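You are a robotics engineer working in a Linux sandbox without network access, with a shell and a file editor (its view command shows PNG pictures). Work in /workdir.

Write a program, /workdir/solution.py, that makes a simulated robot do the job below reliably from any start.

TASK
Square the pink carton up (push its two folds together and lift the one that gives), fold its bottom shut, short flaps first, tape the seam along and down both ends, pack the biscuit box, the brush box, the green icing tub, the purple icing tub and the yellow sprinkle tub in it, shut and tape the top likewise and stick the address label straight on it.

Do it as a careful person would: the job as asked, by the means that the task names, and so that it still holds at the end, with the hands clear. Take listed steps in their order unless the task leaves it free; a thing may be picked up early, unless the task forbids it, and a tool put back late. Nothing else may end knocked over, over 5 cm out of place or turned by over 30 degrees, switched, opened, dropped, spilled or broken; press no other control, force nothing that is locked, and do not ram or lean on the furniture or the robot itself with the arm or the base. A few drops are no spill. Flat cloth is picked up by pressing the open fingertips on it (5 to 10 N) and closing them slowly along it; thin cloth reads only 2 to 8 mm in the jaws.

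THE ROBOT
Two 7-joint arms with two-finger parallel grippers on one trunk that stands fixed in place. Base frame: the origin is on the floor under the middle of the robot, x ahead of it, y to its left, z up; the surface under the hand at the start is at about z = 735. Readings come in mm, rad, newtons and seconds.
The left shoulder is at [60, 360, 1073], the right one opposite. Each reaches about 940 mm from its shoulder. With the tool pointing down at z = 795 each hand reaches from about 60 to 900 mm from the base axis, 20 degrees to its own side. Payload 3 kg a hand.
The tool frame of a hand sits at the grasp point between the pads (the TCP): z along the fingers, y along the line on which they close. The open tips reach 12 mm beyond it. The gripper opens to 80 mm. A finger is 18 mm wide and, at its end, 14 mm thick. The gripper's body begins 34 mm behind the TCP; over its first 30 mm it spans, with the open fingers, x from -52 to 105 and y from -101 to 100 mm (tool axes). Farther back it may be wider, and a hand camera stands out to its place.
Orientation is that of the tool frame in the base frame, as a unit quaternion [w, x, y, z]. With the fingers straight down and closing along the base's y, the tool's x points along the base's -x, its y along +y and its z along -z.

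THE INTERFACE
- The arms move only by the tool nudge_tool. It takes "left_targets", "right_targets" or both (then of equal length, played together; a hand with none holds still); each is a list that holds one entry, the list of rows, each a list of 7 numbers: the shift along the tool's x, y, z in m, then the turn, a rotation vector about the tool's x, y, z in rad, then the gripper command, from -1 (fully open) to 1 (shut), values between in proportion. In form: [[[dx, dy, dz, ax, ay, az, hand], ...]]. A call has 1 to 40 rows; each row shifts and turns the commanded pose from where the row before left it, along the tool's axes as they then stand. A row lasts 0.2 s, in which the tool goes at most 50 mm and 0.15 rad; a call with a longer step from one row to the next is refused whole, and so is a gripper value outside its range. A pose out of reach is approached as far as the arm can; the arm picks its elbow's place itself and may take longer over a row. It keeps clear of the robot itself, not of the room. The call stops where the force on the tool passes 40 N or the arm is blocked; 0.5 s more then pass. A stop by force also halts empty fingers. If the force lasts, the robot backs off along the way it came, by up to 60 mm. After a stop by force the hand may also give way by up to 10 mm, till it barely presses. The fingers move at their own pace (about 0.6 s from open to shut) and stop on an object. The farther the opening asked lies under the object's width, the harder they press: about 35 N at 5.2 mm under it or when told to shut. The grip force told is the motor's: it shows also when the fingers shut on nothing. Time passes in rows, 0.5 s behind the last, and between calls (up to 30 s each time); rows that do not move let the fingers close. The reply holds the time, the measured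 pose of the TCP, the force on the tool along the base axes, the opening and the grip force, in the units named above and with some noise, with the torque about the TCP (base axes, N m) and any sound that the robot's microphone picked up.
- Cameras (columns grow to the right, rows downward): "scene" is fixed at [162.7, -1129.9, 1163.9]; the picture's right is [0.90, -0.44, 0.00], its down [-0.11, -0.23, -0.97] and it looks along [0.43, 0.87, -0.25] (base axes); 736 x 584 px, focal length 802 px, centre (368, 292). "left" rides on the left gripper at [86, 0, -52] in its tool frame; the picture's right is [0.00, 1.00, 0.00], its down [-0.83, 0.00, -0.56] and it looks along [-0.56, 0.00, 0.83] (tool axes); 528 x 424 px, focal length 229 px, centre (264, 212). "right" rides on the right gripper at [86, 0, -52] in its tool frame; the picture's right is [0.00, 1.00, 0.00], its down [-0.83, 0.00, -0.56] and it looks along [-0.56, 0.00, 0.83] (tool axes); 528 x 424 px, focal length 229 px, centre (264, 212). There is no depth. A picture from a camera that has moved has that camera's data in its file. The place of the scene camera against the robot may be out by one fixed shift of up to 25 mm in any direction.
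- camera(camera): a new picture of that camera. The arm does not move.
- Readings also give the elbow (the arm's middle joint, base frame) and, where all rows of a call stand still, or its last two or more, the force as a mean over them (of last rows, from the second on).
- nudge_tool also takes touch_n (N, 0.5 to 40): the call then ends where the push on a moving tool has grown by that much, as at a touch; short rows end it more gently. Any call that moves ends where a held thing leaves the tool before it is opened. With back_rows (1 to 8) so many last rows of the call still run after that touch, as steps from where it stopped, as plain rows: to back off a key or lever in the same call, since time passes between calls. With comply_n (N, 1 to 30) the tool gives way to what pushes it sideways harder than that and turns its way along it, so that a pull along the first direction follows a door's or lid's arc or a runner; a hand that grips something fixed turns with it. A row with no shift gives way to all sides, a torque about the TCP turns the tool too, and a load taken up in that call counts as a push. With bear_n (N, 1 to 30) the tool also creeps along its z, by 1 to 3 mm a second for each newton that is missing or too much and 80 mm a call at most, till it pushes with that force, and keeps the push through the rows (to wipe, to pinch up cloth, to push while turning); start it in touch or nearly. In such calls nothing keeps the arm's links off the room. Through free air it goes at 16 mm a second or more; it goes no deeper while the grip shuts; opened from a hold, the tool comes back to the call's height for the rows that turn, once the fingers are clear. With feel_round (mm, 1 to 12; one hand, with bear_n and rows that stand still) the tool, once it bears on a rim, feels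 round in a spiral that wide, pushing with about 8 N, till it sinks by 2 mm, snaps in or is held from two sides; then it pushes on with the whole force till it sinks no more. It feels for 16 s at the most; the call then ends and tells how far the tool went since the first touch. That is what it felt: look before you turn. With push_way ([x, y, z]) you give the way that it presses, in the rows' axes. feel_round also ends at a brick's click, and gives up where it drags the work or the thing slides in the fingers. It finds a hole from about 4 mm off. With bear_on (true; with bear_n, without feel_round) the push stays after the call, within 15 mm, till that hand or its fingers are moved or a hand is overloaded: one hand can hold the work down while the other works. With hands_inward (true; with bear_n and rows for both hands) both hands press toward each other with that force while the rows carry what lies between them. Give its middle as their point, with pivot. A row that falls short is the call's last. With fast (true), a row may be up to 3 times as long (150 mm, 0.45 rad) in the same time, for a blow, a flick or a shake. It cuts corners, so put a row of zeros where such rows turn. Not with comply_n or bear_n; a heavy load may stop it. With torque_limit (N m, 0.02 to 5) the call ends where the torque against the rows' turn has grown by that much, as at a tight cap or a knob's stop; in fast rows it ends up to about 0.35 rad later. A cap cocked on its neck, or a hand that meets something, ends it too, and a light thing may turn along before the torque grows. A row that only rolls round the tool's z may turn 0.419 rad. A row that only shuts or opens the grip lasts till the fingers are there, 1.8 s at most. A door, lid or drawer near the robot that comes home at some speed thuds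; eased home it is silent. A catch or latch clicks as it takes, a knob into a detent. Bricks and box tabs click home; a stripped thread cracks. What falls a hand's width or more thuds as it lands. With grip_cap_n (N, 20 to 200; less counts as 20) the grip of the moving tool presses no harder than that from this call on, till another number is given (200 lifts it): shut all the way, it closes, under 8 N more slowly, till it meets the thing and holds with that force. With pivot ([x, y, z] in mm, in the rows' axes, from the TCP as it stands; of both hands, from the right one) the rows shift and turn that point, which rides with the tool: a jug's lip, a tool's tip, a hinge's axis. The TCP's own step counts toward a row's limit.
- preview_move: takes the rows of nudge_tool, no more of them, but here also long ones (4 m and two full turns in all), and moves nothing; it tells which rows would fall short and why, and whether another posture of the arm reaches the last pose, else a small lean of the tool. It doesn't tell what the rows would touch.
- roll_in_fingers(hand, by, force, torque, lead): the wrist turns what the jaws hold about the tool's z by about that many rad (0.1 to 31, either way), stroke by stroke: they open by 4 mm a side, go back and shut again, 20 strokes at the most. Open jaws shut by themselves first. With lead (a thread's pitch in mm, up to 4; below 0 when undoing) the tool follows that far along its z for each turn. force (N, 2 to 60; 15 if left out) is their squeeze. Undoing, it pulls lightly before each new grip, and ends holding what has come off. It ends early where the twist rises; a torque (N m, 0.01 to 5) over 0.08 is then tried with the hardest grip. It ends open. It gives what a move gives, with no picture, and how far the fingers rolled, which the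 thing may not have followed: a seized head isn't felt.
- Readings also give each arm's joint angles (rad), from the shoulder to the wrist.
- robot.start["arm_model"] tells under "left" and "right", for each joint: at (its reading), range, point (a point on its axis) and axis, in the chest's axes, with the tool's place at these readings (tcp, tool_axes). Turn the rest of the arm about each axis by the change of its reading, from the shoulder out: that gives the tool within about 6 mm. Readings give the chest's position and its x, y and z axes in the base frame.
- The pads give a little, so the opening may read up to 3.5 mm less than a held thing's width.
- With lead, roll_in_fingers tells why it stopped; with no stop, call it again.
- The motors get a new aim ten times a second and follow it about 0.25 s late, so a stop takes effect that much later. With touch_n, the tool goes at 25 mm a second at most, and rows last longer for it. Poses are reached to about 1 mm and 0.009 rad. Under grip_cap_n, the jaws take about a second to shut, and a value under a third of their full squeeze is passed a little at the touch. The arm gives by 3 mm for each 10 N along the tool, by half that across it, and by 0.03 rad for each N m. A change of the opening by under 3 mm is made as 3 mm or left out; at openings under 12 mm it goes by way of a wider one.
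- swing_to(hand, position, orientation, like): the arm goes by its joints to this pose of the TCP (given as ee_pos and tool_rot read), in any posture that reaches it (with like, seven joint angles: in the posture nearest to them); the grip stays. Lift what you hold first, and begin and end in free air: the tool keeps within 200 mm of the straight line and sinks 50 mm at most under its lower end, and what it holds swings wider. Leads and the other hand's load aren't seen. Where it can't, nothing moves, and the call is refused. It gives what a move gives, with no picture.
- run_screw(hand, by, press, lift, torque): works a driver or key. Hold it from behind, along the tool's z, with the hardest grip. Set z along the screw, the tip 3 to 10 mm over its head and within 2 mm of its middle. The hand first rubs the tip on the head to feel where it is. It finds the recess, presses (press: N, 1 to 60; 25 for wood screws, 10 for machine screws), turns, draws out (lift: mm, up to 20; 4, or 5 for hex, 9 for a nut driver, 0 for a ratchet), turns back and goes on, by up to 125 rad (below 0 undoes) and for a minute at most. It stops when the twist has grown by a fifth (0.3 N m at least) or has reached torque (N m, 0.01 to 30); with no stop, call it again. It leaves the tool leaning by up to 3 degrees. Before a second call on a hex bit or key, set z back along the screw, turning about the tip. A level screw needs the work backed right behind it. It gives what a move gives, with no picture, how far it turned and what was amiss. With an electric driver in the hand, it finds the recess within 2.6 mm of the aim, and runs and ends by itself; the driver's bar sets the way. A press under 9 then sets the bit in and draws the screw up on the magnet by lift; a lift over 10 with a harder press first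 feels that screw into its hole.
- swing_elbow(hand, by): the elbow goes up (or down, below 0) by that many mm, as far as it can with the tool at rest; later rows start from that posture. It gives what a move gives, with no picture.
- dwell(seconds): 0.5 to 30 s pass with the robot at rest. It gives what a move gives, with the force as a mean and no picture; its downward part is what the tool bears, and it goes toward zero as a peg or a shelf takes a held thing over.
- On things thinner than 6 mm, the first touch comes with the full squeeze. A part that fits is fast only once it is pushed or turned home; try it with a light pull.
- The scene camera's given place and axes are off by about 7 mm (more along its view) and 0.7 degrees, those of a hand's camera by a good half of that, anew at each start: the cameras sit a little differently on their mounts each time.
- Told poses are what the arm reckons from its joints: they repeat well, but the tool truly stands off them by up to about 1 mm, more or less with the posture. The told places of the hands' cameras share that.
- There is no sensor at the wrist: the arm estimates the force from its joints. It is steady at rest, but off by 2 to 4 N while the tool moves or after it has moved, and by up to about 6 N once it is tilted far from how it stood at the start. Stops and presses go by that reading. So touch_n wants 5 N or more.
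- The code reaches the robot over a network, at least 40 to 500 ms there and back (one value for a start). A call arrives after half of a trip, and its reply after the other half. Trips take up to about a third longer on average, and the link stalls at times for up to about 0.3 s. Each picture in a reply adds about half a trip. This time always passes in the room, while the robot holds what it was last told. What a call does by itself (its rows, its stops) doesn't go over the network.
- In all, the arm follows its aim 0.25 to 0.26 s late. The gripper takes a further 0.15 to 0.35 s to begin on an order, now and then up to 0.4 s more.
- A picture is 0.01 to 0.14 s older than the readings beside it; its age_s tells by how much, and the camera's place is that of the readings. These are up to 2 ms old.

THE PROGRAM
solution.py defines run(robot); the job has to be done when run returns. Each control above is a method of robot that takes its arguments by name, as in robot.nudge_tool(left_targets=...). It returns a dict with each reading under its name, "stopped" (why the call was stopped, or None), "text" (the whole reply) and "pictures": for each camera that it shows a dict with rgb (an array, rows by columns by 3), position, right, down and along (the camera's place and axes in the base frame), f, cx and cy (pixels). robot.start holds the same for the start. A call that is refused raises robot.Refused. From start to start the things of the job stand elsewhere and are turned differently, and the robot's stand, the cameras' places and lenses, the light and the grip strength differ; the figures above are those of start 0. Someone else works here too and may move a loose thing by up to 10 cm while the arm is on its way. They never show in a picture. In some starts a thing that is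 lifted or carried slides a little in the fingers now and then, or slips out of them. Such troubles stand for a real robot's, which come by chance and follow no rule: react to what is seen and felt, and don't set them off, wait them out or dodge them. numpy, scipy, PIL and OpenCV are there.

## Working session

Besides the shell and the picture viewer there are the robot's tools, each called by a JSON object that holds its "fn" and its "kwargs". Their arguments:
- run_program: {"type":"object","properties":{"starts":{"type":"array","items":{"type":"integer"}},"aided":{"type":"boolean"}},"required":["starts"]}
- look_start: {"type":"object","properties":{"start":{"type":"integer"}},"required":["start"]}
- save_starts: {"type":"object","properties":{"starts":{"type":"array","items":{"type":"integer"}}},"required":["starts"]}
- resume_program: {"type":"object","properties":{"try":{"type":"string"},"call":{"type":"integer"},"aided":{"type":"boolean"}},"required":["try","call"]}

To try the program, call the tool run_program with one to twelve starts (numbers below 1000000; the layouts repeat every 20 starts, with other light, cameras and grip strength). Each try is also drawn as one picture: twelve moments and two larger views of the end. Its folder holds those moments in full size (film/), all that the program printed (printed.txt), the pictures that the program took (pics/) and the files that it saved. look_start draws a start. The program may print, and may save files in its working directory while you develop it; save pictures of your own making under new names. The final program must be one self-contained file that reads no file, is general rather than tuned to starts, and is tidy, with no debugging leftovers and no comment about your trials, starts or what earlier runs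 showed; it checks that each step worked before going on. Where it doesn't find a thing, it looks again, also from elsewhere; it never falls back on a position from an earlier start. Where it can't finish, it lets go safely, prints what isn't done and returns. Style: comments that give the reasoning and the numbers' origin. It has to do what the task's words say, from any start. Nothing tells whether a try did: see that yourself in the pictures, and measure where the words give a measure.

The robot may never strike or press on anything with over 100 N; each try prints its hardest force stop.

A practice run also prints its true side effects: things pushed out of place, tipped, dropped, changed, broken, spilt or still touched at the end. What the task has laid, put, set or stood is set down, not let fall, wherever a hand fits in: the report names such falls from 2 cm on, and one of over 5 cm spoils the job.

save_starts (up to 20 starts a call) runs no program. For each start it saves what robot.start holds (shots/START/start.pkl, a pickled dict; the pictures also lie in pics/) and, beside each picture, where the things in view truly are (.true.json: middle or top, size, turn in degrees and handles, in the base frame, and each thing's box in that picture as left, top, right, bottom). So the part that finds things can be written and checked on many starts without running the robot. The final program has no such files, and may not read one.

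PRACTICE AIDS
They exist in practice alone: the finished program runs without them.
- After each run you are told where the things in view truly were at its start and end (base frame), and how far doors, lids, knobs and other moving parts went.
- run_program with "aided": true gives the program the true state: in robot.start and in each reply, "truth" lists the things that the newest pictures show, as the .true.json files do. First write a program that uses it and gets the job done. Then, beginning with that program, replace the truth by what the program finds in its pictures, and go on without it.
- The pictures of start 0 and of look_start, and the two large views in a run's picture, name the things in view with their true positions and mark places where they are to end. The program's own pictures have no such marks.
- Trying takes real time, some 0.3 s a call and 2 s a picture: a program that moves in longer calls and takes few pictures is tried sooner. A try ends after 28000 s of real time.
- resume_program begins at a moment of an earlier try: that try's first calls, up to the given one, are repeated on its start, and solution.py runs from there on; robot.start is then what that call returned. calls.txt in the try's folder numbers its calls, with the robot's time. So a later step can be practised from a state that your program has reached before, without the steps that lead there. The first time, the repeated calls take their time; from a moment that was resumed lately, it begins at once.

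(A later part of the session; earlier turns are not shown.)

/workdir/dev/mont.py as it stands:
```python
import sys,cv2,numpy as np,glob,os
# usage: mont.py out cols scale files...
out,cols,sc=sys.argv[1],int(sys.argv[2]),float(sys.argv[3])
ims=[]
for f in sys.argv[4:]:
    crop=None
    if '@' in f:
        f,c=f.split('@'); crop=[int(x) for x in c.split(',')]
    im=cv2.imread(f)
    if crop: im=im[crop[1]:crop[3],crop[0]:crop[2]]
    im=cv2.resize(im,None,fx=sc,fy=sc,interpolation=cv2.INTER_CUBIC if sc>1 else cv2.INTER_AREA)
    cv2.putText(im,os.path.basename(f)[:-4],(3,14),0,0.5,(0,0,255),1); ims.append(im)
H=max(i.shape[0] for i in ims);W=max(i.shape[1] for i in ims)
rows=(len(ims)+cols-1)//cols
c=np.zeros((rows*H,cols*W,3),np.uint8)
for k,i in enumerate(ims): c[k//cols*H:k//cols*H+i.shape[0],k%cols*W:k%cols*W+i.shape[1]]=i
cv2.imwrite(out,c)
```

View /workdir/runs/073_start1/film.png

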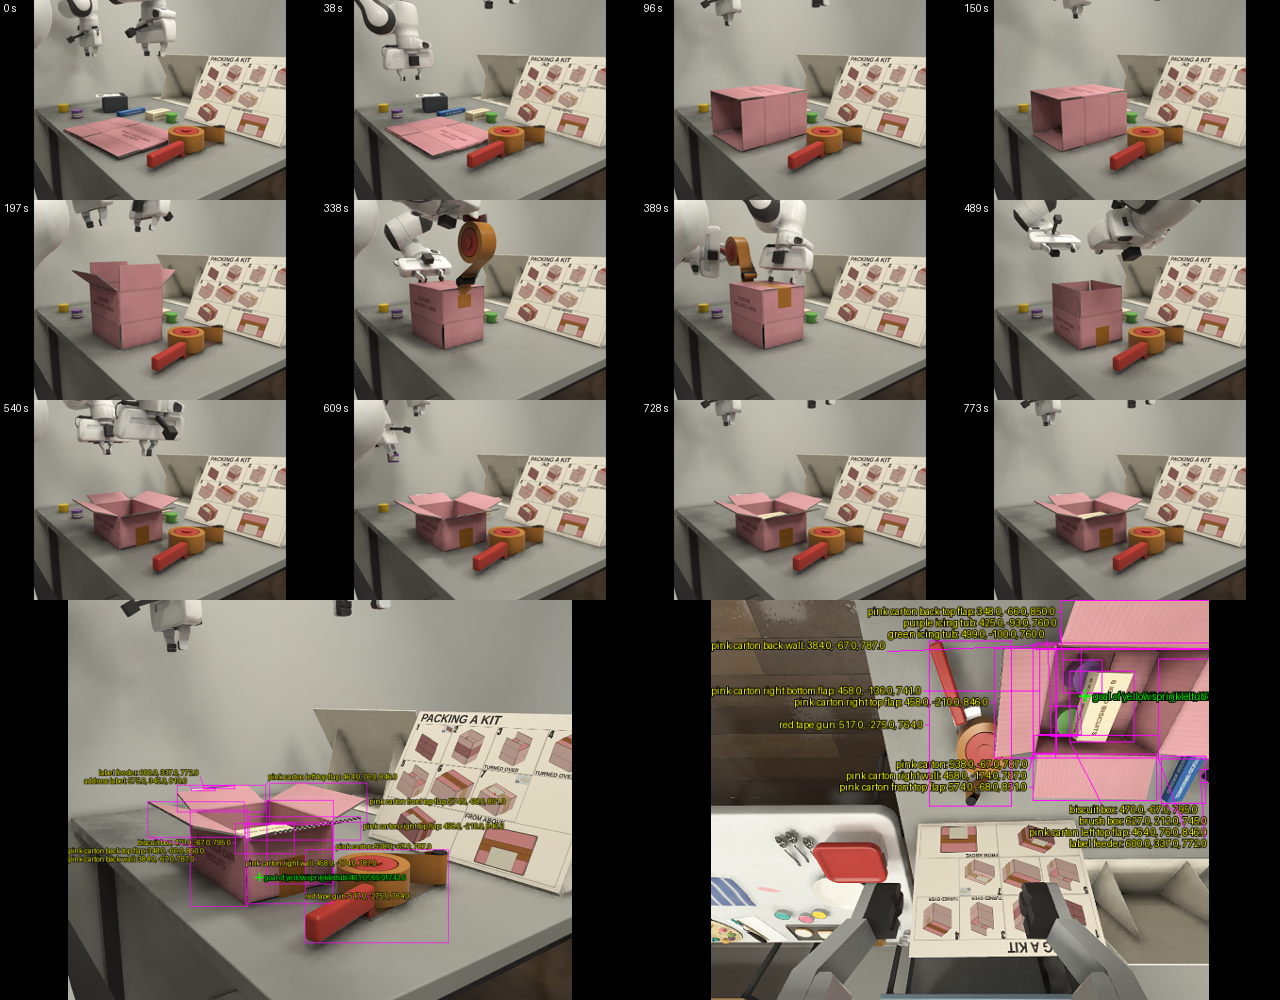

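```bash
cd /workdir && sed -n '/packing the green/,$p' runs/073_start1/log.txt | cut -c1-200 | head -150
```

```text
===== packing the green icing tub 294 540.1 cpu 27
#295 544s ready<rest R[ 580 -420 1200] F[ 0 -1  1] w0.0
#296 546s ready<shove L[ 466   96 1021] F[-2  0 -1] w79.9
#297 548s ready<shove L[ 460 -128  948] F[ 1  1 -2] w79.9
   #300 carton [463. -44.  88.   1. -73. -73. -71. -73.] 0.80/345 err [-0.4 -0.5  0.1 -0.6] true [-72. -71. -70. -72.] 
#301 551s shove<make_way L[ 460 -128  828] F[0 1 0] w79.9
#302 552s shove<make_way L[ 460 -158  828] F[ 0  0 -2] w79.9
#303 554s shove<make_way L[ 460 -156  948] F[ 1  0 -1] w79.9
   #306 carton [461. -67.  89.   1. -73. -72. -71. -73.] 0.80/350 err [-0.1 -0.9  0.5 -0.6] true [ nan -71. -70. -72.] 
#307 557s ready<fetch L[ 460 -157  948] F[ 1  0 -1] w66.0
#308 560s ready<fetch L[ 692   -4 1012] F[ 0 -1 -1] w66.0
#309 561s close_in<fetch L[ 692   -4 1012] F[ 0 -1 -1] w66.0
   #310 find green icing tub [694.  -3.  -1.] 1.00/38 err [ 1.6 -0.2 -0. ] 
#311 563s close_in<fetch L[695  -4 816] F[-1  1  0] w66.0
   #312 find green icing tub [693.  -3.  -2.] 0.95/42 err [ 0.8  0.2 -0. ] 
#313 564s fetch<pack L[693  -3 816] F[-1  1  0] w66.0
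#314 566s fetch<pack L[693  -4 773] F[-1  0 -2] w66.0
#315 568s jaws<take L[694  -4 772] F[-1  0 -2] w46.8
#316 571s fetch<pack L[ 694   -2 1012] F[ 2 -1 -4] w46.8
   >> swing_to refused: it found no way there; nothing moved
#317 574s ready<stow L[ 480  300 1140] F[ 2  0 -1] w46.8
#318 578s ready<stow L[ 497  -87 1000] F[ 1  2 -4] w46.8
   #321 carton [461. -68.  88.   1. -73. -73. -71. -73.] 0.88/428 err [-0.8 -1.3  0.3 -0.5] true [-72. -71. -70. -72.] 
#322 580s stow<pack L[496 -87 900] F[-1  1 -2] w46.8
   #323 held green icing tub [ 2.  -1.9  0.4] 0.75/27 0.71/24 0.72/26 true [-2.   1.1 -1.6]
#324 582s stow<pack L[497 -87 846] F[ 0  1 -2] w46.8
#325 584s stow<pack L[497 -88 796] F[-2  0  0] w46.8
#326 586s jaws<let_go L[497 -88 796] F[-2  0  1] w55.9
#327 588s stow<pack L[497 -86 899] F[ 0  0 -2] w55.9
#328 590s stow<pack L[ 497  -87 1000] F[ 1  1 -2] w55.9
   #329 inside green icing tub True [-31.  39. 760.] tilt 0
===== packing the purple icing tub 329 589.6 cpu 30
   ready score 0.1
#330 594s ready<rest L[ 580  420 1200] F[ 1 -1 -1] w55.9
#331 596s ready<fetch R[ 580 -420 1200] F[0 0 0] w65.8
#332 598s ready<fetch R[ 405  296 1012] F[ 0 -2  1] w65.8
#333 599s close_in<fetch R[ 406  296 1012] F[ 0 -2 -1] w65.8
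   #334 find purple icing tub [404. 297.  -2.] 0.89/34 err [-0.6  0.2  0. ] 
#335 601s close_in<fetch R[406 298 817] F[0 0 0] w65.8
   #336 find purple icing tub [404. 298.  -2.] 0.82/36 err [-0.9  1.1  0. ] 
#337 602s fetch<pack R[406 299 817] F[-1  0  0] w65.8
#338 605s fetch<pack R[406 299 772] F[ 1 -2  0] w65.8
#339 607s jaws<take R[406 299 772] F[0 0 0] w46.8
#340 609s fetch<pack R[ 404  298 1013] F[ 1  0 -1] w46.8
#341 613s ready<stow R[ 424  -85 1000] F[ 2  1 -1] w46.8
   #344 carton [461. -69.  88.   2. -73. -70. -70. -73.] 0.80/372 err [-0.3 -2.4  0.4 -0. ] true [-72. -71. -70. -72.] 
#345 615s stow<pack R[425 -86 900] F[-1  0  0] w46.8
   #346 held purple icing tub [-0.1  0.7  0.4] 0.47/16 0.41/14 0.45/17 true [ 0.4 -0.3 -0.3]
#347 616s stow<pack R[425 -85 846] F[2 1 0] w46.8
#348 619s stow<pack R[425 -86 795] F[1 0 0] w46.8
#349 621s jaws<let_go R[424 -86 795] F[1 0 0] w55.9
#350 623s stow<pack R[425 -86 899] F[0 2 0] w55.9
#351 624s stow<pack R[ 425  -86 1000] F[0 1 0] w55.9
   #352 inside purple icing tub True [-25. -35. 760.] tilt 9
===== packing the yellow sprinkle tub 352 624.4 cpu 32
#353 628s ready<rest R[ 580 -421 1200] F[1 0 0] w55.9
#354 629s ready<fetch L[ 580  420 1200] F[ 0  2 -2] w66.0
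#355 630s ready<fetch L[ 480  300 1139] F[ 1  0 -1] w66.0
#356 632s ready<fetch L[ 390  447 1012] F[0 0 1] w66.0
#357 633s close_in<fetch L[ 391  446 1011] F[0 0 1] w66.0
   #358 find yellow sprinkle tub [392. 444.   2.] 0.55/21 0.53/20 err [ 2.  -2.5  0. ] 
#359 635s close_in<fetch L[391 443 817] F[0 0 0] w66.0
   #360 find yellow sprinkle tub [390. 445.   1.] 0.95/42 err [ 0.3 -0.9  0. ] 
#361 636s fetch<pack L[390 445 817] F[ 0  0 -1] w66.0
#362 639s fetch<pack L[390 446 771] F[1 0 0] w66.0
#363 641s jaws<take L[390 446 771] F[1 0 0] w46.6
#364 643s fetch<pack L[ 390  444 1011] F[ 1  0 -2] w46.6
#365 647s ready<stow L[ 462  -50 1000] F[ 1  0 -3] w46.6
   #368 carton [461. -67.  88.   1. -73. -74. -71. -73.] 0.88/414 err [-0.4 -0.2  0.3 -0.5] true [-72. -71. -70. -72.] 
#369 650s stow<pack L[462 -50 900] F[ 1  2 -1] w46.6
   #370 held yellow sprinkle tub [ 2.2 -0.7  1.1] 0.86/31 true [-1.5  0.5  0.5]
#371 652s stow<pack L[463 -50 847] F[1 2 0] w46.6
#372 654s stow<pack L[463 -50 797] F[1 0 1] w46.6
#373 656s jaws<let_go L[463 -50 797] F[1 1 1] w56.6
#374 658s stow<pack L[463 -50 901] F[ 2  1 -1] w56.6
#375 660s stow<pack L[ 463  -50 1001] F[ 1 -1 -3] w56.6
   #376 inside yellow sprinkle tub True [ 23.   1. 759.] tilt 8
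===== packing the biscuit box 376 659.5 cpu 34
#377 661s ready<fetch L[ 463  -50 1001] F[ 1 -1 -4] w69.6
#378 663s ready<fetch L[ 682   74 1007] F[ 1  1 -2] w69.6
#379 665s close_in<fetch L[ 682   77 1006] F[2 1 0] w69.6
   #380 find biscuit box [682.  76.   6.] 1.00/46 err [-0.2 -1.   0.1] 
#381 667s close_in<fetch L[682  77 813] F[-1  2 -2] w69.6
   #382 find biscuit box [682.  76.   6.] 0.91/92 err [ 0.1 -0.7  0.1] 
#383 668s fetch<pack L[682  77 812] F[ 0  1 -2] w69.6
#384 670s fetch<pack L[682  77 767] F[2 1 1] w69.6
#385 672s jaws<take L[682  77 767] F[3 2 3] w50.9
#386 675s fetch<pack L[ 682   78 1006] F[ 1  1 -1] w50.9
#387 677s ready<stow L[461 -66 999] F[ 2  0 -2] w50.9
   #390 carton [461. -68.  88.   1. -73. -73. -71. -73.] 0.90/461 err [-0.3 -1.3  0.4 -0.4] true [-72. -71. -70. -72.] 
#391 679s stow<pack L[461 -68 901] F[-1  0 -1] w50.9
   #392 held biscuit box [7.4 3.7 6.9] 0.70/37 0.79/41 true [-0.1  0.9  0.4]
#393 680s stow<pack L[469 -69 863] F[ 0  1 -2] w50.9
#394 683s stow<pack L[469 -68 812] F[ 1  2 -1] w50.9
#395 685s jaws<let_go L[469 -68 812] F[ 1  2 -1] w60.0
#396 687s stow<pack L[468 -68 902] F[ 0  0 -3] w60.0
#397 688s stow<pack L[ 469  -68 1003] F[ 0  1 -1] w60.0
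   #398 inside biscuit box True [  1.   9. 795.] tilt 0
===== packing the brush box 398 688.0 cpu 35
#399 690s ready<fetch L[ 468  -68 1002] F[ 0  1 -1] w52.1
#400 694s ready<fetch L[628 210 990] F[1 0 0] w52.1
#401 695s close_in<fetch L[627 211 990] F[1 0 0] w52.1
   #402 find brush box [628. 211.   7.] 1.00/55 err [ 1.2 -0.7 -0.2] 
#403 697s close_in<fetch L[627 211 794] F[ 2  0 -2] w52.1
   #404 find brush box [628. 212.   7.] 0.91/98 err [ 0.7 -0.2 -0.3] 
#405 698s fetch<pack L[627 212 794] F[ 2  0 -2] w52.1
#406 699s fetch<pack L[627 211 788] F[ 0  0 -1] w51.8
   >> stopped in row 4 (left hand): the force on the tool changed by as much as was asked; the commanded pose now lies on the row's line, as far along as the tool got
PRINT While packing the brush box: the hand meets something above the brush box.
#407 702s withdraw< L[627 212 937] F[ 1  1 -1] w52.1
#408 704s ready<rest L[ 480  300 1140] F[ 1  1 -2] w52.1
#409 706s ready<rest R[ 479 -300 1140] F[1 0 1] w55.9
   #412 carton [461. -68.  89.   1. -73. -74. -70. -72.] 0.86/420 err [-0.8 -1.9  0.5 -0.6] true [-72. -71. -70. -72.] 
   #412 find brush box [628. 209.   6.] 0.53/50 0.52/49 0.54/52 0.54/51 err [ 0.7 -2.6 -0.9] 
   #412 find tape gun [ 432. -324.   18.] 0.79/213 err [-2.  -3.3  0.4] 
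   #412 find label None 0.57/38 0.57/38 0.47/14 0.29/21
#413 709s ready<survey L[ 441  121 1110] F[0 2 0] w52.1
#414 711s ready<survey R[ 441 -258 1110] F[0 0 0] w55.9
   #416 find label [576. 343. -18.] 0.74/81 0.74/81 0.42/19 0.33/36 err [ 0.6 -2.1  0.2] 
#417 714s ready<rest R[ 580 -421 1200] F[1 0 1] w55.9
#418 716s ready<fetch L[628 210 990] F[0 0 1] w52.1
#419 717s close_in<fetch L[628 209 990] F[1 0 1] w52.1
   #420 find brush box [628. 211.   7.] 1.00/55 err [ 1.1 -0.7 -0.2] 
#421 719s close_in<fetch L[628 211 795] F[ 0  0 -1] w52.1
   #422 find brush box [628. 212.   7.] 0.92/99 err [ 1.1 -0.2 -0.2] 
#423 720s fetch<pack L[628 212 795] F[ 0 -1 -1] w52.1
#424 722s fetch<pack L[629 211 788] F[ 0 -1  0] w52.1
   >> stopped in row 4 (left hand): the force on the tool changed by as much as was asked; the commanded pose now lies on the row's line, as far along as the tool got
PRINT While packing the brush box: the hand meets something above the brush box.
#425 724s withdraw< L[627 212 936] F[ 2  0 -2] w52.1
#426 726s ready<rest L[ 480  300 1140] F[-1  1 -1] w52.1
#427 728s ready<rest R[ 480 -300 1140] F[ 0 -1  1] w55.9
   #430 carton [461. -68.  89.   1. -73. -74. -70. -73.] 0.86/414 err [-0.6 -1.7  0.5 -0.6] true [-72. -71. -70. -72.] 
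   #430 find brush box [626. 210.   6.] 0.53/51 0.52/50 0.52/50 0.52/50 err [-0.7 -2.4 -0.6] 
   #430 find tape gun [ 432. -324.   18.] 0.79/214 err [-1.8 -3.2  0.4] 
   #430 find label None 0.59/40 0.59/40 0.48/15 0.28/22
#431 731s ready<survey L[ 440  122 1110] F[ 1  0 -2] w52.1
#432 734s ready<survey R[ 441 -258 1110] F[ 0 -1  0] w55.9
   #434 find label [576. 343. -18.] 0.73/80 0.73/80 0.42/19 0.21/27 err [ 0.9 -2.   0.1] 
#435 736s ready<rest R[ 581 -420 1200] F[0 0 1] w55.9
#436 739s ready<fetch L[626 210 990] F[ 1  0 -2] w52.1
#437 739s close_in<fetch L[626 209 990] F[ 0  0 -2] w52.1
   #438 find brush box [628. 211.   7.] 1.00/55 err [ 1.2 -0.7 -0.3] 
#439 742s close_in<fetch L[630 210 794] F[1 0 0] w52.1
   #440 find brush box [628. 212.   7.] 0.99/107 err [ 0.9 -0.2 -0.3] 
#441 743s fetch<pack L[628 211 794] F[ 2  0 -1] w52.1
#442 744s fetch<pack L[629 211 788] F[0 0 0] w52.1
   >> stopped in row 3 (left hand): the force on the tool changed by as much as was asked; the commanded pose now lies on the row's line, as far along as the tool got
PRINT While packing the brush box: the hand meets something above the brush box.
#443 746s withdraw< L[629 211 937] F[ 0  1 -3] w52.1
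```

```bash
cd /workdir && sed -n '/folding the top/,$p' runs/073_start3/log.txt | cut -c1-220; grep -c . runs/073_start3/log.txt; grep -n "BAD\|ready score\|route\|=====" runs/073_start3/log.txt | cut -c1-200
```

```text
===== folding the top shut 371 695.5 cpu 25
   #371 work_place [510. -15.] 
#372 700s ready<rest R[ 580 -420 1200] F[0 1 0] w42.1
#373 702s ready<shove L[ 580  420 1200] F[-2  0 -1] w79.9
#374 704s ready<shove L[542   5 948] F[-1  0  0] w79.9
   #377 carton [488.  10.  88.   1. -73. -72. -70. -73.] 0.85/344 err [ 0.7  1.7  0.2 -0.4] true [-72. -71. -70. -72.] 
#378 707s shove<shut_top L[542   8 828] F[0 1 0] w79.9
#379 709s shove<shut_top L[569   7 828] F[-1  0  1] w79.9
#380 710s shove<shut_top L[568   8 948] F[ 0  2 -2] w79.9
   #383 carton [510.   7.  90.   1. -73. -72. -70. -73.] 0.84/343 err [ 0.3  1.5 -0.4 -0.4] true [-72. -71. -70. -72.] 
#384 714s ready<shove L[509 -77 948] F[-1  0 -1] w79.9
   #387 carton [510.   6.  90.   2. -72. -70. -70. -73.] 0.78/331 err [ 0.4  0.8 -0.3 -0.2] true [ nan -71. -70. -72.] 
#388 718s shove<shut_top L[509 -78 828] F[-2 -1  1] w79.9
#389 720s shove<shut_top L[ 508 -104  828] F[ 1 -2  0] w79.9
#390 721s shove<shut_top L[ 509 -103  947] F[ 1 -1  0] w79.9
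   #393 carton [512. -14.  88.   2. -72. -73. -70. -73.] 0.85/389 err [ 0.3 -0.6  0.5 -0.3] true [ nan -71. -70. -72.] 
#394 724s ready<begin L[ 509 -103  947] F[-1 -1 -1] w50.0 R[ 580 -420 1200] F[0 0 1] w50.0
#395 726s ready<begin L[517 251 912] F[ 0 -1 -1] w50.0
#396 730s ready<begin R[ 506 -280  911] F[0 0 0] w50.0
   #399 carton [511. -15.  88.   1. -72. -72. -71. -73.] 0.81/294 err [-0.1 -0.9  0.3 -0.4] true [-72. -71. -70. -72.] 
#400 733s begin<fold_short L[517 190 852] F[ 1 -1  2] w50.0 R[ 505 -220  852] F[ 0  1 -1] w50.0
#401 741s fold_short<shut L[514  57 892] F[-2  1  3] w50.0 R[509 -86 893] F[ 0 -1  2] w50.0
   #404 carton [511. -15.  88.   1.  46.  44. -70. -73.] 0.66/361 0.66/361 0.66/361 err [-0.9 -1.  -0.4 -0.5] true [ 47.  46. -70. -72.] 
#405 747s fold_short<shut L[513  66 811] F[-2 -5  3] w50.0 R[507 -94 813] F[0 4 2] w50.0
#406 756s dwell<fold_short
#407 761s fold_short<shut L[513  44 969] F[ 0  0 -2] w50.0 R[508 -73 970] F[ 0  0 -1] w50.0
#408 762s ready<begin L[513  43 969] F[ 0 -1 -2] w79.9 R[508 -73 970] F[0 1 0] w79.9
#409 765s ready<begin L[ 480  300 1140] F[0 0 0] w79.9
#410 770s ready<begin L[684  76 971] F[-1  2 -1] w79.9
#411 773s ready<begin R[ 336 -106  967] F[1 0 0] w79.9
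   #414 carton [511. -15.  88.   2.  92.  92. -70. -72.] 0.88/514 err [-0.8 -0.8  0.2  0.5] true [ 95.  93. -70. -72.] 
#415 778s begin<fold_long L[684  17 859] F[ 0 -1  1] w79.9 R[336 -48 857] F[1 0 0] w79.9
#416 782s fold_long<shut L[621  20 910] F[ 2  2 -2] w79.9 R[400 -50 910] F[0 0 1] w79.9
#417 787s fold_long<shut L[559  20 858] F[ 5 -4  8] w79.9 R[464 -51 858] F[-2  0 10] w79.6
#418 796s dwell<fold_long
#419 800s fold_long<shut L[565  22 998] F[ 0 -1 -2] w79.9 R[ 456  -51 1000] F[0 0 0] w79.9
#420 801s ready<rest L[ 565   21 1110] F[ 0  1 -1] w79.9
#421 805s ready<rest L[ 480  300 1250] F[-1 -1 -1] w79.9
#422 807s ready<rest L[ 480  300 1140] F[0 0 1] w79.9
#423 809s ready<rest R[ 480 -300 1140] F[ 0  1 -1] w79.9
   #426 carton [511. -14.  89.   2.  92.  92.  31.  31.] 0.86/478 err [-0.3 -0.4 -0.1  0.2] true [95. 93. 33. 31.] 
===== taping the top 426 808.8 cpu 28
#427 812s ready<take_gun R[ 480 -300 1140] F[ 0  1 -1] w50.0
#428 813s ready<take_gun R[ 574 -401 1014] F[0 2 0] w50.0
#429 815s close_in<take_gun R[ 574 -401  884] F[1 0 1] w50.0
   #430 find tape gun [ 518. -406.    4.] 0.83/129 err [-0.3 -2.1 -0.1] 
#431 817s close_in<take_gun R[ 573 -403  819] F[0 1 1] w50.0
   #432 find tape gun [ 519. -406.    4.] 0.76/117 err [ 0.7 -1.9 -0.1] 
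#433 819s take_gun<seal R[ 574 -403  794] F[0 1 0] w50.0
#434 821s take_gun<seal R[ 574 -403  763] F[1 0 0] w50.0
#435 824s jaws<take R[ 574 -403  764] F[1 0 0] w22.0
#436 825s take_gun<seal R[ 573 -402  783] F[ 0  0 -5] w22.0
#437 828s take_gun<seal R[ 573 -402 1014] F[ 1  1 -4] w22.0
   ready score 0.1
#438 830s ready<rest L[ 580  421 1200] F[0 0 0] w79.9
#439 835s ready<lay R[ 507 -214 1153] F[ 3 -1 -5] w22.0
#440 837s ready<hold_flaps L[ 512   61 1029] F[ 0 -1  0] w79.9
   #442 carton [512. -14.  89.   2.  92.  92.  32.  30.] 0.83/349 err [ 0.4  0.3 -0.1 -0.1] true [95. 93. 33. 31.] 
#443 840s hold_flaps<lay L[515  63 910] F[2 0 6] w79.6
#444 844s hold_flaps<lay L[514  62 855] F[-1  0 11] w79.9
#445 847s hold_flaps<lay L[516  74 854] F[ 4 -7 12] w79.9
#446 849s jaws<hold_flaps L[517  75 854] F[ 2  0 14] w56.9
#447 852s up_right_wall<lay R[ 508 -182  974] F[ 1 -1 -4] w22.0
   #449 held tape gun [-2.5  0.  -0.1] 0.53/93 0.52/92 0.53/93 true [-1.5 -0.1  0.2]
#450 856s up_right_wall<lay R[ 508 -158  971] F[ 2 -1 -5] w22.0
#451 857s up_right_wall<lay R[ 509 -153  972] F[ 3 -3 -3] w22.0
#452 859s up_right_wall<lay R[ 509 -154  971] F[ 2 -5 -3] w22.0
#453 860s up_right_wall<lay R[ 509 -154  971] F[ 1 -6 -4] w22.0
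#454 861s up_right_wall<lay R[ 509 -154  972] F[ 2 -6 -3] w22.3
#455 863s up_right_wall<lay R[ 509 -155  971] F[ 2 -6 -4] w22.7
#456 865s up_right_wall<lay R[ 509 -155  981] F[ 4 -7 -4] w23.0
#457 867s up_right_wall<lay R[ 510 -156  992] F[ 3 -6 -5] w23.4
#458 869s up_right_wall<lay R[ 510 -155 1001] F[ 3 -6 -5] w23.8
#459 871s up_right_wall<lay R[ 509 -155 1011] F[ 4 -6 -6] w23.8
#460 874s up_right_wall<lay R[ 510 -156 1042] F[ 3  0 -5] w22.0
   #462 carton [484. -11. 101.   2.  92.  92.  90.  90.] 0.62/128 0.63/128 0.63/128 err [ 0.7  0.2 -0.2 -0.1] true [94. 93. 48. 38.] 
#463 880s along_seam<lay R[ 504 -110 1043] F[ 2 -8 -3] w22.0
#464 881s press<along_seam R[ 504 -110 1042] F[ 3 -7 -1] w22.0
#465 882s press<along_seam R[ 504 -111 1040] F[ 2 -7 -2] w22.0
#466 884s press<along_seam R[ 504 -111 1039] F[ 2 -7 -2] w22.0
#467 885s press<along_seam R[ 503 -110 1038] F[ 1 -7 -2] w22.0
#468 886s press<along_seam R[ 504 -110 1036] F[ 2 -7 -2] w22.3
#469 888s press<along_seam R[ 503 -110 1034] F[ 2 -7 -2] w22.3
#470 889s press<along_seam R[ 503 -110 1033] F[ 2 -5 -2] w22.3
#471 890s press<along_seam R[ 503 -110 1032] F[ 2 -6 -1] w22.3
#472 893s along_seam<lay R[ 498  -82 1030] F[ 3 -8 -3] w25.6
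#473 896s along_seam<lay R[ 493  -54 1030] F[  3 -10  -3] w29.2
#474 899s along_seam<lay R[ 484   -7 1028] F[  3 -14  -4] w35.6
#475 902s along_seam<lay L[511  95 878] F[-4 -1 -6] w56.9
#476 904s along_seam<lay L[581 242 981] F[-1 -3 -3] w56.2
   ready score 0.1
#477 908s ready<rest L[ 580  420 1200] F[-1  0 -1] w56.2
#478 910s along_seam<lay R[ 475   37 1029] F[ 2 -2 -2] w27.4
#479 914s along_seam<lay R[ 464   86 1029] F[ 3 -4 -1] w27.4
#480 919s along_seam<lay R[434 246 937] F[ 2 -2 -3] w27.7
   #482 carton [434. 166. 114.   2.  92.  92.  90.  90.] 0.12/34 0.70/181 0.70/181 err [ 1.1 -0.3  0.5 -0. ] true [94. 92. 23. 38.] 
   ready score -0.67
#483 922s ready<down_left_wall L[ 581  420 1200] F[-3  0  1] w79.9
#484 923s ready<down_left_wall L[ 580  421 1310] F[ 0 -1 -2] w79.9
#485 927s ready<down_left_wall L[529 196 957] F[0 0 0] w79.9
#486 929s down_left_wall<lay L[509 188 908] F[-1 -1  0] w79.9
   >> stopped in row 7 (left hand): the force on the tool passed its limit at 42 N (the readings are from after the stop); the commanded pose is now the measured one
PRINT While taping the top: stopped in row 7 (left hand): the force on the tool passed its limit at 42 N (the readings are from after the stop); the commanded pose is now the measured one.
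#487 932s withdraw< R[ 421  246 1048] F[ 2 -1 -4] w29.9
   >> the left forearm leant on something, up to 28 N
   >> stopped in row 9 (left hand): the arm was blocked; the commanded pose is now the measured one
#488 933s withdraw< L[512 188 939] F[-1 -2 -1] w79.9
   route right 1 -23
   >> swing_to refused: it found no way there; nothing moved
   route right 2 -38
   >> swing_to refused: it found no way there; nothing moved
   route right 2 -38
   >> swing_to refused: it found no way there; nothing moved
   route right 2 -38
   >> swing_to refused: it found no way there; nothing moved
   route right 2 -38
   >> swing_to refused: it found no way there; nothing moved
   route right 2 -38
   >> swing_to refused: it found no way there; nothing moved
PRINT While taping the top: the arms find no way to their places.
#489 936s withdraw< R[ 422  247 1065] F[ 2  0 -4] w29.9
   route right 1 -19
   >> swing_to refused: it found no way there; nothing moved
   route right 2 -51
   >> swing_to refused: it found no way there; nothing moved
   route right 2 -51
   >> swing_to refused: it found no way there; nothing moved
   route right 2 -51
   >> swing_to refused: it found no way there; nothing moved
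   route right 2 -51
   >> swing_to refused: it found no way there; nothing moved
   route right 2 -51
   >> swing_to refused: it found no way there; nothing moved
PRINT While taping the top: the arms find no way to their places.
   route right 1 -19
   >> swing_to refused: it found no way there; nothing moved
   route right 2 -51
   >> swing_to refused: it found no way there; nothing moved
   route right 2 -51
   >> swing_to refused: it found no way there; nothing moved
   route right 2 -51
   >> swing_to refused: it found no way there; nothing moved
   route right 2 -51
   >> swing_to refused: it found no way there; nothing moved
   route right 2 -51
   >> swing_to refused: it found no way there; nothing moved
PRINT While taping the top: the arms find no way to their places.
PRINT Not done: taping the top, sticking the label on.
   route right 1 -19
   >> swing_to refused: it found no way there; nothing moved
   route right 2 -51
   >> swing_to refused: it found no way there; nothing moved
   route right 2 -51
   >> swing_to refused: it found no way there; nothing moved
   route right 2 -51
   >> swing_to refused: it found no way there; nothing moved
   route right 2 -51
   >> swing_to refused: it found no way there; nothing moved
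   route right 2 -51
   >> swing_to refused: it found no way there; nothing moved
PRINT While clearing the hands: the arms find no way to their places.
516
1:===== finding the things 0 0.0 cpu 0
17:===== squaring the carton up 13 16.6 cpu 4
44:===== standing it bottom up 48 80.4 cpu 7
56:===== folding the bottom shut 62 108.6 cpu 9
58:   route left 2 9
61:   route left 2 9
93:===== taping the bottom 108 219.8 cpu 12
105:   ready score 0.1
153:   ready score 0.1
161:   ready score -0.04
188:   ready score 0.1
202:===== turning the carton over 203 413.5 cpu 15
215:===== opening its top out 218 445.9 cpu 16
235:===== packing the green icing tub 245 505.0 cpu 18
236:   ready score 0.1
258:===== packing the purple icing tub 268 540.6 cpu 19
261:   route left 2 -22
272:   route left 2 -27
284:===== packing the yellow sprinkle tub 293 582.7 cpu 21
305:===== packing the biscuit box 315 616.7 cpu 23
326:===== packing the brush box 337 650.3 cpu 24
327:   ready score 0.1
356:===== folding the top shut 371 695.5 cpu 25
397:===== taping the top 426 808.8 cpu 28
409:   ready score 0.1
446:   ready score 0.1
452:   ready score -0.67
463:   route right 1 -23
465:   route right 2 -38
467:   route right 2 -38
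469:   route right 2 -38
471:   route right 2 -38
473:   route right 2 -38
477:   route right 1 -19
479:   route right 2 -51
481:   route right 2 -51
483:   route right 2 -51
485:   route right 2 -51
487:   route right 2 -51
490:   route right 1 -19
492:   route right 2 -51
494:   route right 2 -51
496:   route right 2 -51
498:   route right 2 -51
500:   route right 2 -51
504:   route right 1 -19
506:   route right 2 -51
508:   route right 2 -51
510:   route right 2 -51
512:   route right 2 -51
514:   route right 2 -51
```

View /workdir/runs/073_start3/film.png

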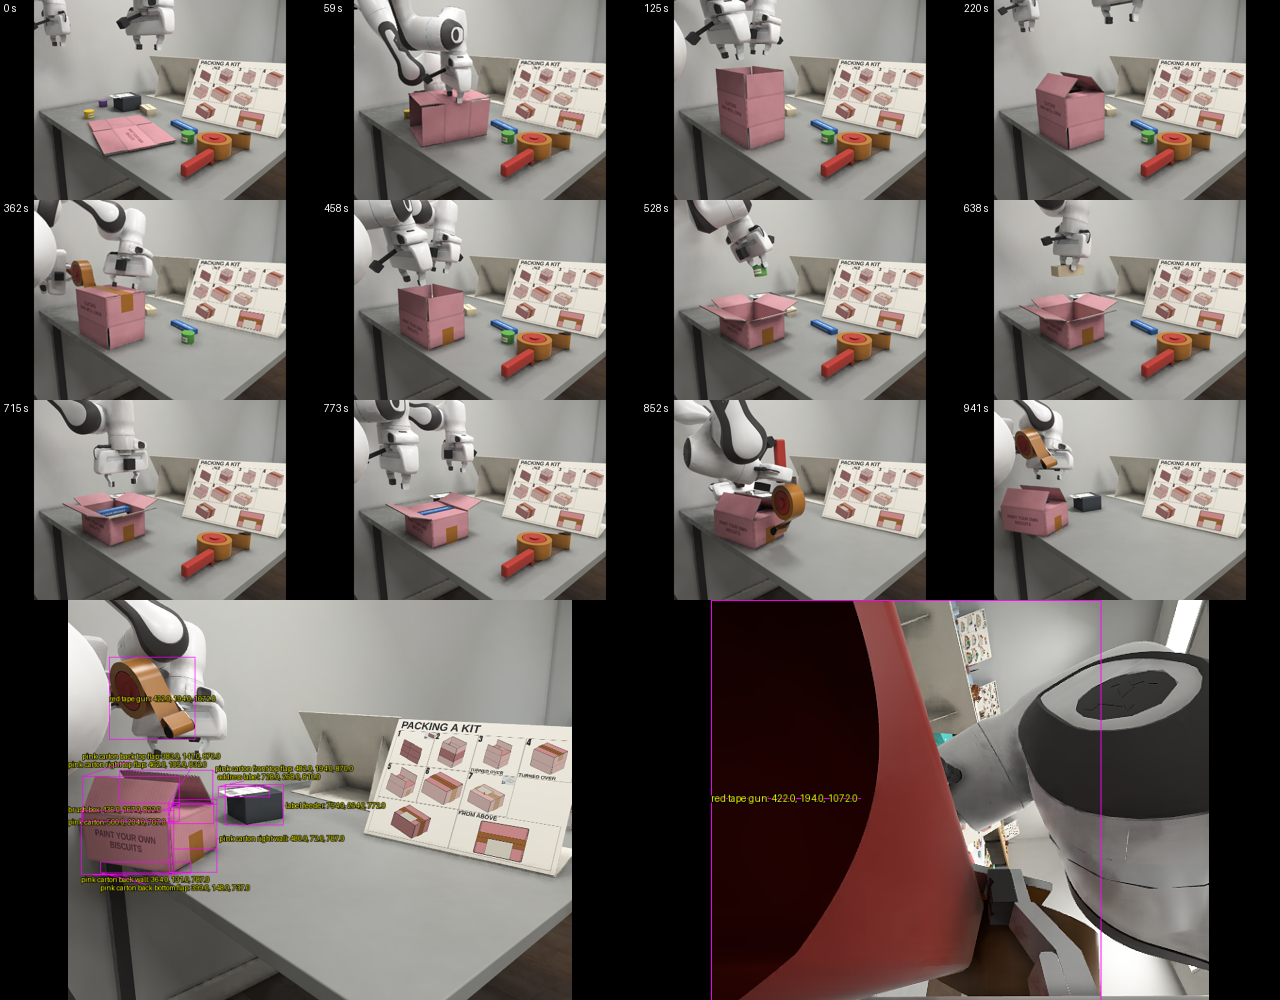

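```bash
cd /workdir && ls runs/073_start3/pics | grep png | tail -12; ls runs/073_start3/film; grep -n "def hold\|def tape_run\|def press_flaps" -A28 dev/old/src_aided/h_*.py | head -90
```

```text
462_left.png
463_right.png
467_right.png
469_right.png
478_scene.png
479_left.png
485_scene.png
486_left.png
498_scene.png
499_left.png
518_scene.png
519_left.png
00_0s.png
01_59s.png
02_125s.png
03_220s.png
04_362s.png
05_458s.png
06_528s.png
07_638s.png
08_715s.png
09_773s.png
10_852s.png
11_941s.png
```

```bash
cd /workdir && P=runs/073_start3/pics; python3 dev/mont.py v/a.png 3 0.9 $P/478_scene.png@60,180,460,480 $P/485_scene.png@60,180,460,480 $P/498_scene.png@60,180,460,480 $P/479_left.png $P/486_left.png $P/499_left.png; ls dev/old/src_aided; grep -n "82" dev/old/src_aided/*.py | head
```

```text
a_base.py
b_arm.py
c_things.py
c_vision.py
d_truth.py
e_stand.py
f_flaps.py
g_carry.py
h_tape.py
i_pack.py
j_label.py
z_dev.py
dev/old/src_aided/h_tape.py:99:    seam = box.top + 82 * s - 7 * Z
dev/old/src_aided/i_pack.py:12:PLACES = ((-18, 36, 797, 14, 20), (-18, -36, 797, 14, 20), (18, 0, 797, 14, 14), (0, 0, 810, 0, 14), (0, 0, 828, 0, 0))
dev/old/src_aided/z_dev.py:37:MODEL = {'left': {'at': [0.07435, -0.25045, 0.085, 2.34852, 0.0274, 1.04423, 0.14923], 'range': [[-2.86234, 2.86234], [-1.72788, 1.72788], [-2.86234, 2.86234], [0.10472, 3.03687], [-2.86234, 2.86234], [-0.57596, 3.12414], [-3.64774, 2.07694]], 'point': [[60.0, 360.0, 0.0], [60.0, 360.0, 0.0], [-18.1, 365.8, 306.1], [60.8, 352.9, 326.5], [429.9, 297.2, 204.3], [429.9, 297.2, 204.3], [516.8, 284.4, 97.2]], 'axis': [[0.0, 0.0, -1.0], [0.0743, 0.9972, 0.0], [0.2472, -0.0184, -0.9688], [0.156, 0.9875, 0.021], [-0.8548, 0.1243, 0.5038], [0.1424, 0.9898, -0.0027], [0.0018, 0.0024, 1.0]], 'slides': [False, False, False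, False, False, False, False], 'tcp': [516.6, 284.2, -2.8], 'tool_axes': [[-1.0, -0.0063, 0.0019], [-0.0063, 1.0, -0.0024], [-0.0018, -0.0024, -1.0]]}, 'right': {'at': [0.35744, 0.18919, 0.06912, 2.05844, -0.01676, 0.89396, 0.43651], 'range': [[-2.86234, 2.86234], [-1.72788, 1.72788], [-2.86234, 2.86234], [0.10472, 3.03687], [-2.86234, 2.86234], [-0.57596, 3.12414], [-3.64774, 2.07694]], 'point': [[60.0, -360.0, 0.0], [60.0, -360.0, 0.0], [115.7, -339.2, 310.4], [189.4, -305.6, 294.9], [508.3, -158.7, 118.9], [508.3, -158.7, 118.9], [588.1, -121.5, 12.0]], 'axis': [[0.0, 0.0, 1.0], [-0.3499, 0.9368, 0.0], [0.1761, 0.0658, 0.9822], [-0.4125, 0.9109, 0.013], [0.7071, 0.3292, -0.6258], [-0.4221, 0.9066, -0.0001], [0.0006, 0.0002, -1.0]], 'slides': [False, False, False, False, False, False, False], 'tcp': [588.2, -121.5, -88.0], 'tool_axes': [[-1.0, 0.0008, -0.0006], [0.0008, 1.0, 0.0002], [0.0006, 0.0002, -1.0]]}}
dev/old/src_aided/z_dev.py:39:CAM_AX = np.column_stack([vec(0, 1, 0), unit([-0.8265, 0, -0.563]), unit([-0.563, 0, 0.8265])])
```

View /workdir/v/a.png

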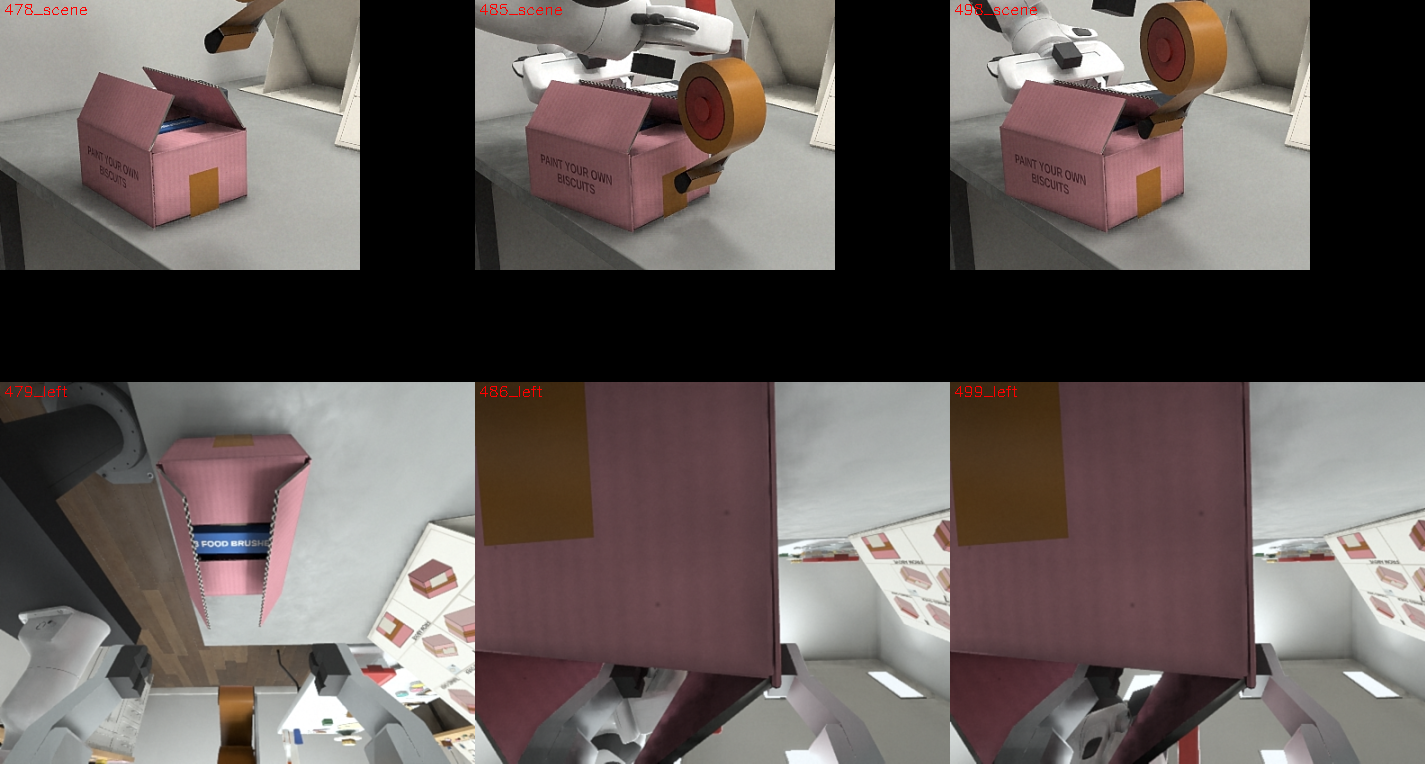

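```bash
cd /workdir && sed -n 1,95p dev/old/src_aided/i_pack.py; grep -n "def upend" -A22 dev/old/src_aided/g_carry.py; cat dev/truths.py | head -30; cat dev/vis.py | head -60
```

```text
# ---------------------------------------------------------------- packing

# Length, width and height, in the order of packing.
GOODS = {'green icing tub': (48, 48, 36), 'purple icing tub': (48, 48, 36), 'yellow sprinkle tub': (48, 48, 36),
         'biscuit box': (105, 52, 34), 'brush box': (140, 34, 20)}
# The short flaps are bent far into the carton to make them stay, which leaves the goods only the middle 60 mm
# of its length: three tubs on the floor, the biscuit box across them and the brush box on top. The hand is
# nearly as long as the opening, so it dips in tilted and leans its camera clear of the rim.
# A place is: along, across, the TCP's height, tilt and lean.
PLACES = ((-18, 36, 797, 14, 20), (-18, -36, 797, 14, 20), (18, 0, 797, 14, 14), (0, 0, 810, 0, 14), (0, 0, 828, 0, 0))


def pick_way(thing, name, yaw, lean):
    # Taken 2 mm under its top, a thing hangs as deep into the carton as can be; the fingertips stay off the table.
    pose = vec(*thing[:2], TABLE + min(GOODS[name][2] - 2, 34) - 3 * (name == 'brush box')), leaning(vec(cosd(yaw), sind(yaw), 0), -lean)
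    return [shifted(pose, Z * rise) for rise in (240, 70, 0, 240)]


def stow_way(box, place, side):
    along, across, z, tilt, lean = place
    R = rot(np.cross(box.s * (np.sign(along) or 1), Z), tilt) @ leaning(box.f * side, -lean)
    p = box.rim * vec(1, 1, 0) + along * box.s + across * box.f
    return [(p + Z * height, R) for height in (1000, 900, z)]


def open_carton(box):
    """The carton with its splayed flaps, as blocks."""
    return [(*box.rim[:2], box.yaw, length, width, box.rim[2] + 35, 0) for length, width in ((END + 72, 78), (END, 78 + 72))]


def picks(b, name, lean, box):
    """Yaws at which the hand fits over the thing, as (room, yaw), roomiest first."""
    thing, (length, width, _) = b.blocks[name][0], GOODS[name]
    yaws = np.arange(0, 360, 15) if length == width else thing[2] + vec(0, 180)
    blocks = b.clutter(name) + open_carton(box)
    return sorted(((min(gap_to_blocks(hand_balls(pick_way(thing, name, yaw, lean)[2:3], width + 18), blocks), 15), yaw)
                   for yaw in yaws), reverse=True)


def make_way(b, waiting):
    """Slides the carton away from the goods where the hand does not fit between; `waiting` is [(name, place)]."""
    def rooms(box):
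        return (picks(b, name, place[4], box)[0][0] for name, place in waiting)

    def merit(box):
        passed = [Box(x, y, 90, True) for x, y in ((box.rim[0], b.box.rim[1]), box.rim[:2])]
        if min(gap_to_blocks(footprint(at), b.clutter()) for at in passed) < 8:
            return -np.inf
        return np.minimum(list(rooms(box)), 10) @ vec(3, 1, 1, 1, 1)[:len(waiting)] - np.abs(box.rim - b.box.rim).sum() / 25

    if next(rooms(b.box)) < 8:
        x0, y0, _ = b.box.rim
        goal = max((Box(x, y0 + dy, 90, True) for x in np.arange(x0, max(b.edge + 70, 320), -25) for dy in range(-100, 101, 25)), key=merit)
        debug('make way', list(rooms(b.box)), goal.rim, list(rooms(goal)))
        shove(b, goal)


def pack(b, name, place):
    width, lean = GOODS[name][1], place[4]
    choices = []
    for hand in HANDS:
        stow = max((score(b, {hand: stow_way(b.box, place, side)}, alone=True), side) for side in ([np.sign(place[1])] if place[1] else (-1, 1)))
        for room, yaw in picks(b, name, lean, b.box)[:12]:
            options = b.options({hand: pick_way(b.blocks[name][0], name, yaw, lean)}, alone=True)
            if options:
                swing = np.abs(options[0][1][hand] - b.get(hand, 'joint angles')).max()
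                choices.append((min(options[0][0], stow[0], 0.3) + room / 30 - swing / 50, hand, yaw, stow[1], room, options[0][0], stow[0]))
    debug(name, max(choices))
    _, hand, yaw, side, *_ = max(choices)
    b.park(other(hand))
    way = pick_way(b.blocks[name][0], name, yaw, lean)
    b.ready({hand: way}, width + 18)
    see_thing(b, name, hand)
    b.move(hand, way[1])
    way = pick_way(see_thing(b, name, hand), name, yaw, lean)
    b.move(hand, way[1])
    b.move(hand, way[2], step=15)
    b.jaws(hand, 0); st(b, 'grip')
    b.move(hand, way[3], step=30)
    del b.blocks[name]
    b.ready({hand: stow_way(b.box, place, side)})
    way = stow_way(see_box(b), place, side); held(b, name, hand)
    b.move(hand, *way[:2]); b.move(hand, shifted(way[2], 50 * Z), step=15)
    touched = b.move(hand, way[2], step=5, touch_n=7); st(b, f'in {touched}'); peek(b, hand, kind='in ' + name); held(b, name, hand)
    b.jaws(hand, width + 8)
    b.move(hand, way[1], step=15)
    b.move(hand, way[0])
    t = peek(b, hand, kind='packed ' + name).get(name); box = b.box
    if t: debug('  lies at', vec((vec(*t['centre']) - box.rim) @ box.s, (vec(*t['centre']) - box.rim) @ box.f, t['centre'][2]), t['tilt'], t['yaw'])


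def held(b, name, hand):
    t = b.truth.get(name); p, R = b.pose(hand)
68:def upend(b, goal):
69-    """Stands the squared tube at the goal, bottom up.
70-
71-    The clasp is 115 mm high and 20 mm toward the bottom flaps, which keeps the hands above the goods at both ends.
72-    """
73-    def candidates():
74-        tube = see_tube(b)
75-        start = tube.fold + (LENGTH / 2 + 112 * cosd(tube.theta)) * tube.u - 20 * tube.v + 115 * Z
76-        end = goal.rim * vec(1, 1, 0) + 37 * goal.f + (TABLE + FLAP + WALL / 2 + 21) * Z
77-        return [roll_ways((start, tube.yaw + 180, roll), (end, goal.yaw, roll + 90)) for roll in (-90, -60, -30, -135, -180)]
78-
79-    roll_carton(b, candidates, 20)
80-
81-
82-def turn_over(b, goal):
83-    def candidates():
84-        box = see_box(b)
85-        return [roll_ways((box.top - 75 * Z, box.yaw, -180), (goal.rim * vec(1, 1, 0) + (TABLE + 76) * Z, goal.yaw, 0))]
86-
87-    roll_carton(b, candidates, 80)
88-
89-
90-def shove(b, goal):
import json,glob
def things(i):
    seen={}
    for f in sorted(glob.glob(f'/workdir/shots/{i}/pics/000_*.true.json')):
        for t in json.load(open(f))['things']: seen[t['name']]=t
    return seen
def carton(i):
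    T=things(i)
    if 'pink carton' in T: c=T['pink carton']; return A(*c['centre']),c['yaw']
    w=T.get('pink carton back wall') 
    v=-A(*w['axis'])*np.sign(-w['axis'][0]); u=np.cross(v,Z)
    return A(*w['centre'][:2],737)-u*150, round(float(np.degrees(np.arctan2(u[1],u[0]))))
import sys; sys.path.insert(0,'/workdir/dev')
from data import *
import time,pickle
for f in ('a_base','b_arm','c_things','c_vision'): exec(open(f'/workdir/src/{f}.py').read())
np.set_printoptions(precision=1, suppress=True, linewidth=200)
def debug(*a): pass
class Rb:
    def __init__(s,i): s.start=pickle.load(open(f'/workdir/shots/{i%20}/start.pkl','rb'))
def hiding(b,camera):
    balls=[]
    for hand,arm in b.arms.items():
        (p,R),half=b.pose(hand),b.get(hand,'grip_width')/2
        fingers=np.array([[0,side*(half+y),z,r] for side in (1,-1) for y,z,r in ((6,5,11),(8,-5,12),(13,-15,13),(20,-25,14),(26,-33,14))])
        balls.append(np.c_[p+fingers[:,:3]@R.T,fingers[:,3]])
        if hand!=camera: balls.append(np.delete(arm.balls(b.get(hand,'joint angles')),(7,8),0))
    return np.vstack(balls)
class Run:
    def __init__(s,run):
        s.L=looks(run); s.b=Bot(Rb(int(run.split('start')[1]))); s.mounts={c:np.zeros(6) for c in CAMERAS}; s.cast={c:None for c in CAMERAS}
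    def views(s,l,cams=None):
        s.b.reading.update(l['reading']); out=[]
        for c,f in l['files'].items():
            if cams and c not in cams: continue
            v=View(c,picture(f),s.mounts[c],hiding(s.b,c),s.cast[c]); s.cast[c]=v.cast; v.file=f; out.append(v)
        return out
def draw(views,shape,x,out,cols=3,scale=1,span=4):
    fs=[]
    for k,v in enumerate(views):
        im=np.clip(v.rgb[...,::-1]*150,0,255); im=(im*(0.5+0.5*v.clear[...,None])).astype(np.uint8); S=2
        im=cv2.resize(im,None,fx=S,fy=S,interpolation=cv2.INTER_LINEAR)
        for colour,solids in shape(x,v.eye).items():
            e,at=v.outline(solids,span)
            if not len(e): continue
            d=v.edges(colour,at,e[:,3:],span)
            for a,dd in zip(at,d):
                cv2.circle(im,tuple(map(int,np.rint((a+0.5)*S-0.5))),1,(0,255,0) if abs(dd)<1 else (0,255,255) if abs(dd)<2 else (255,0,0) if np.isnan(dd) else (0,0,255),-1)
        im=cv2.resize(im,(1056,848),interpolation=cv2.INTER_AREA)
        f=f'/tmp/d{k}_'+os.path.basename(v.file); cv2.imwrite(f,im); fs.append(f)
    import subprocess; subprocess.run(['python3','/workdir/dev/mont.py',out,str(cols),str(scale/2)]+fs)
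def true_tube(T):
    th = ([T[n]['now'] for n in T if n.endswith(('left wall', 'right wall'))] + [180 - T[n]['now'] for n in T if n.endswith('back wall')] + [2])[0]
    if 'pink carton' in T:
        c = T['pink carton']; u = vec(cosd(c['yaw']), sind(c['yaw']), 0); o = vec(*c['centre'])
    else:
        w = T['pink carton back wall']; v = vec(*w['axis']) * np.sign(w['axis'][0]); u = np.cross(v, Z); o = vec(*w['centre']) - u * 150 * cosd(th)
    return vec(*(o - 105 * u)[:2], heading(u), th)
RUNS=['066_start4','066_start14','066_start0','066_start13','066_start17','066_start8']

LOOSE={'scene':vec(12,12,12,.7,.7,.7),'left':vec(3,3,3,.35,.35,.35),'right':vec(3,3,3,.35,.35,.35)}
def calibrated(run):
    r=Run(run); V=sum((r.views(l) for l in r.L[:3]),[]); T={}
    for l in r.L[:3]: T.update(l['truth'])
    c=search(V[:3],'pink',741,360,250,np.arange(-130,-45,5),1)[0]
    g=vec(*(c[:2]-180*vec(cosd(c[2]),sind(c[2]))),c[2],2)
    x,q,n=fit(V[1:],tube_shape,g,vec(30,30,10,.01),20)
    x,q,n=fit(V,tube_shape,x,vec(30,30,10,.01),20,LOOSE); r.V,r.T,r.flat=V,T,x
    return r
def true_box(T):
    if 'pink carton' not in T: return None
    c = T['pink carton']; a = vec(cosd(c['yaw']), sind(c['yaw']), 0)
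```

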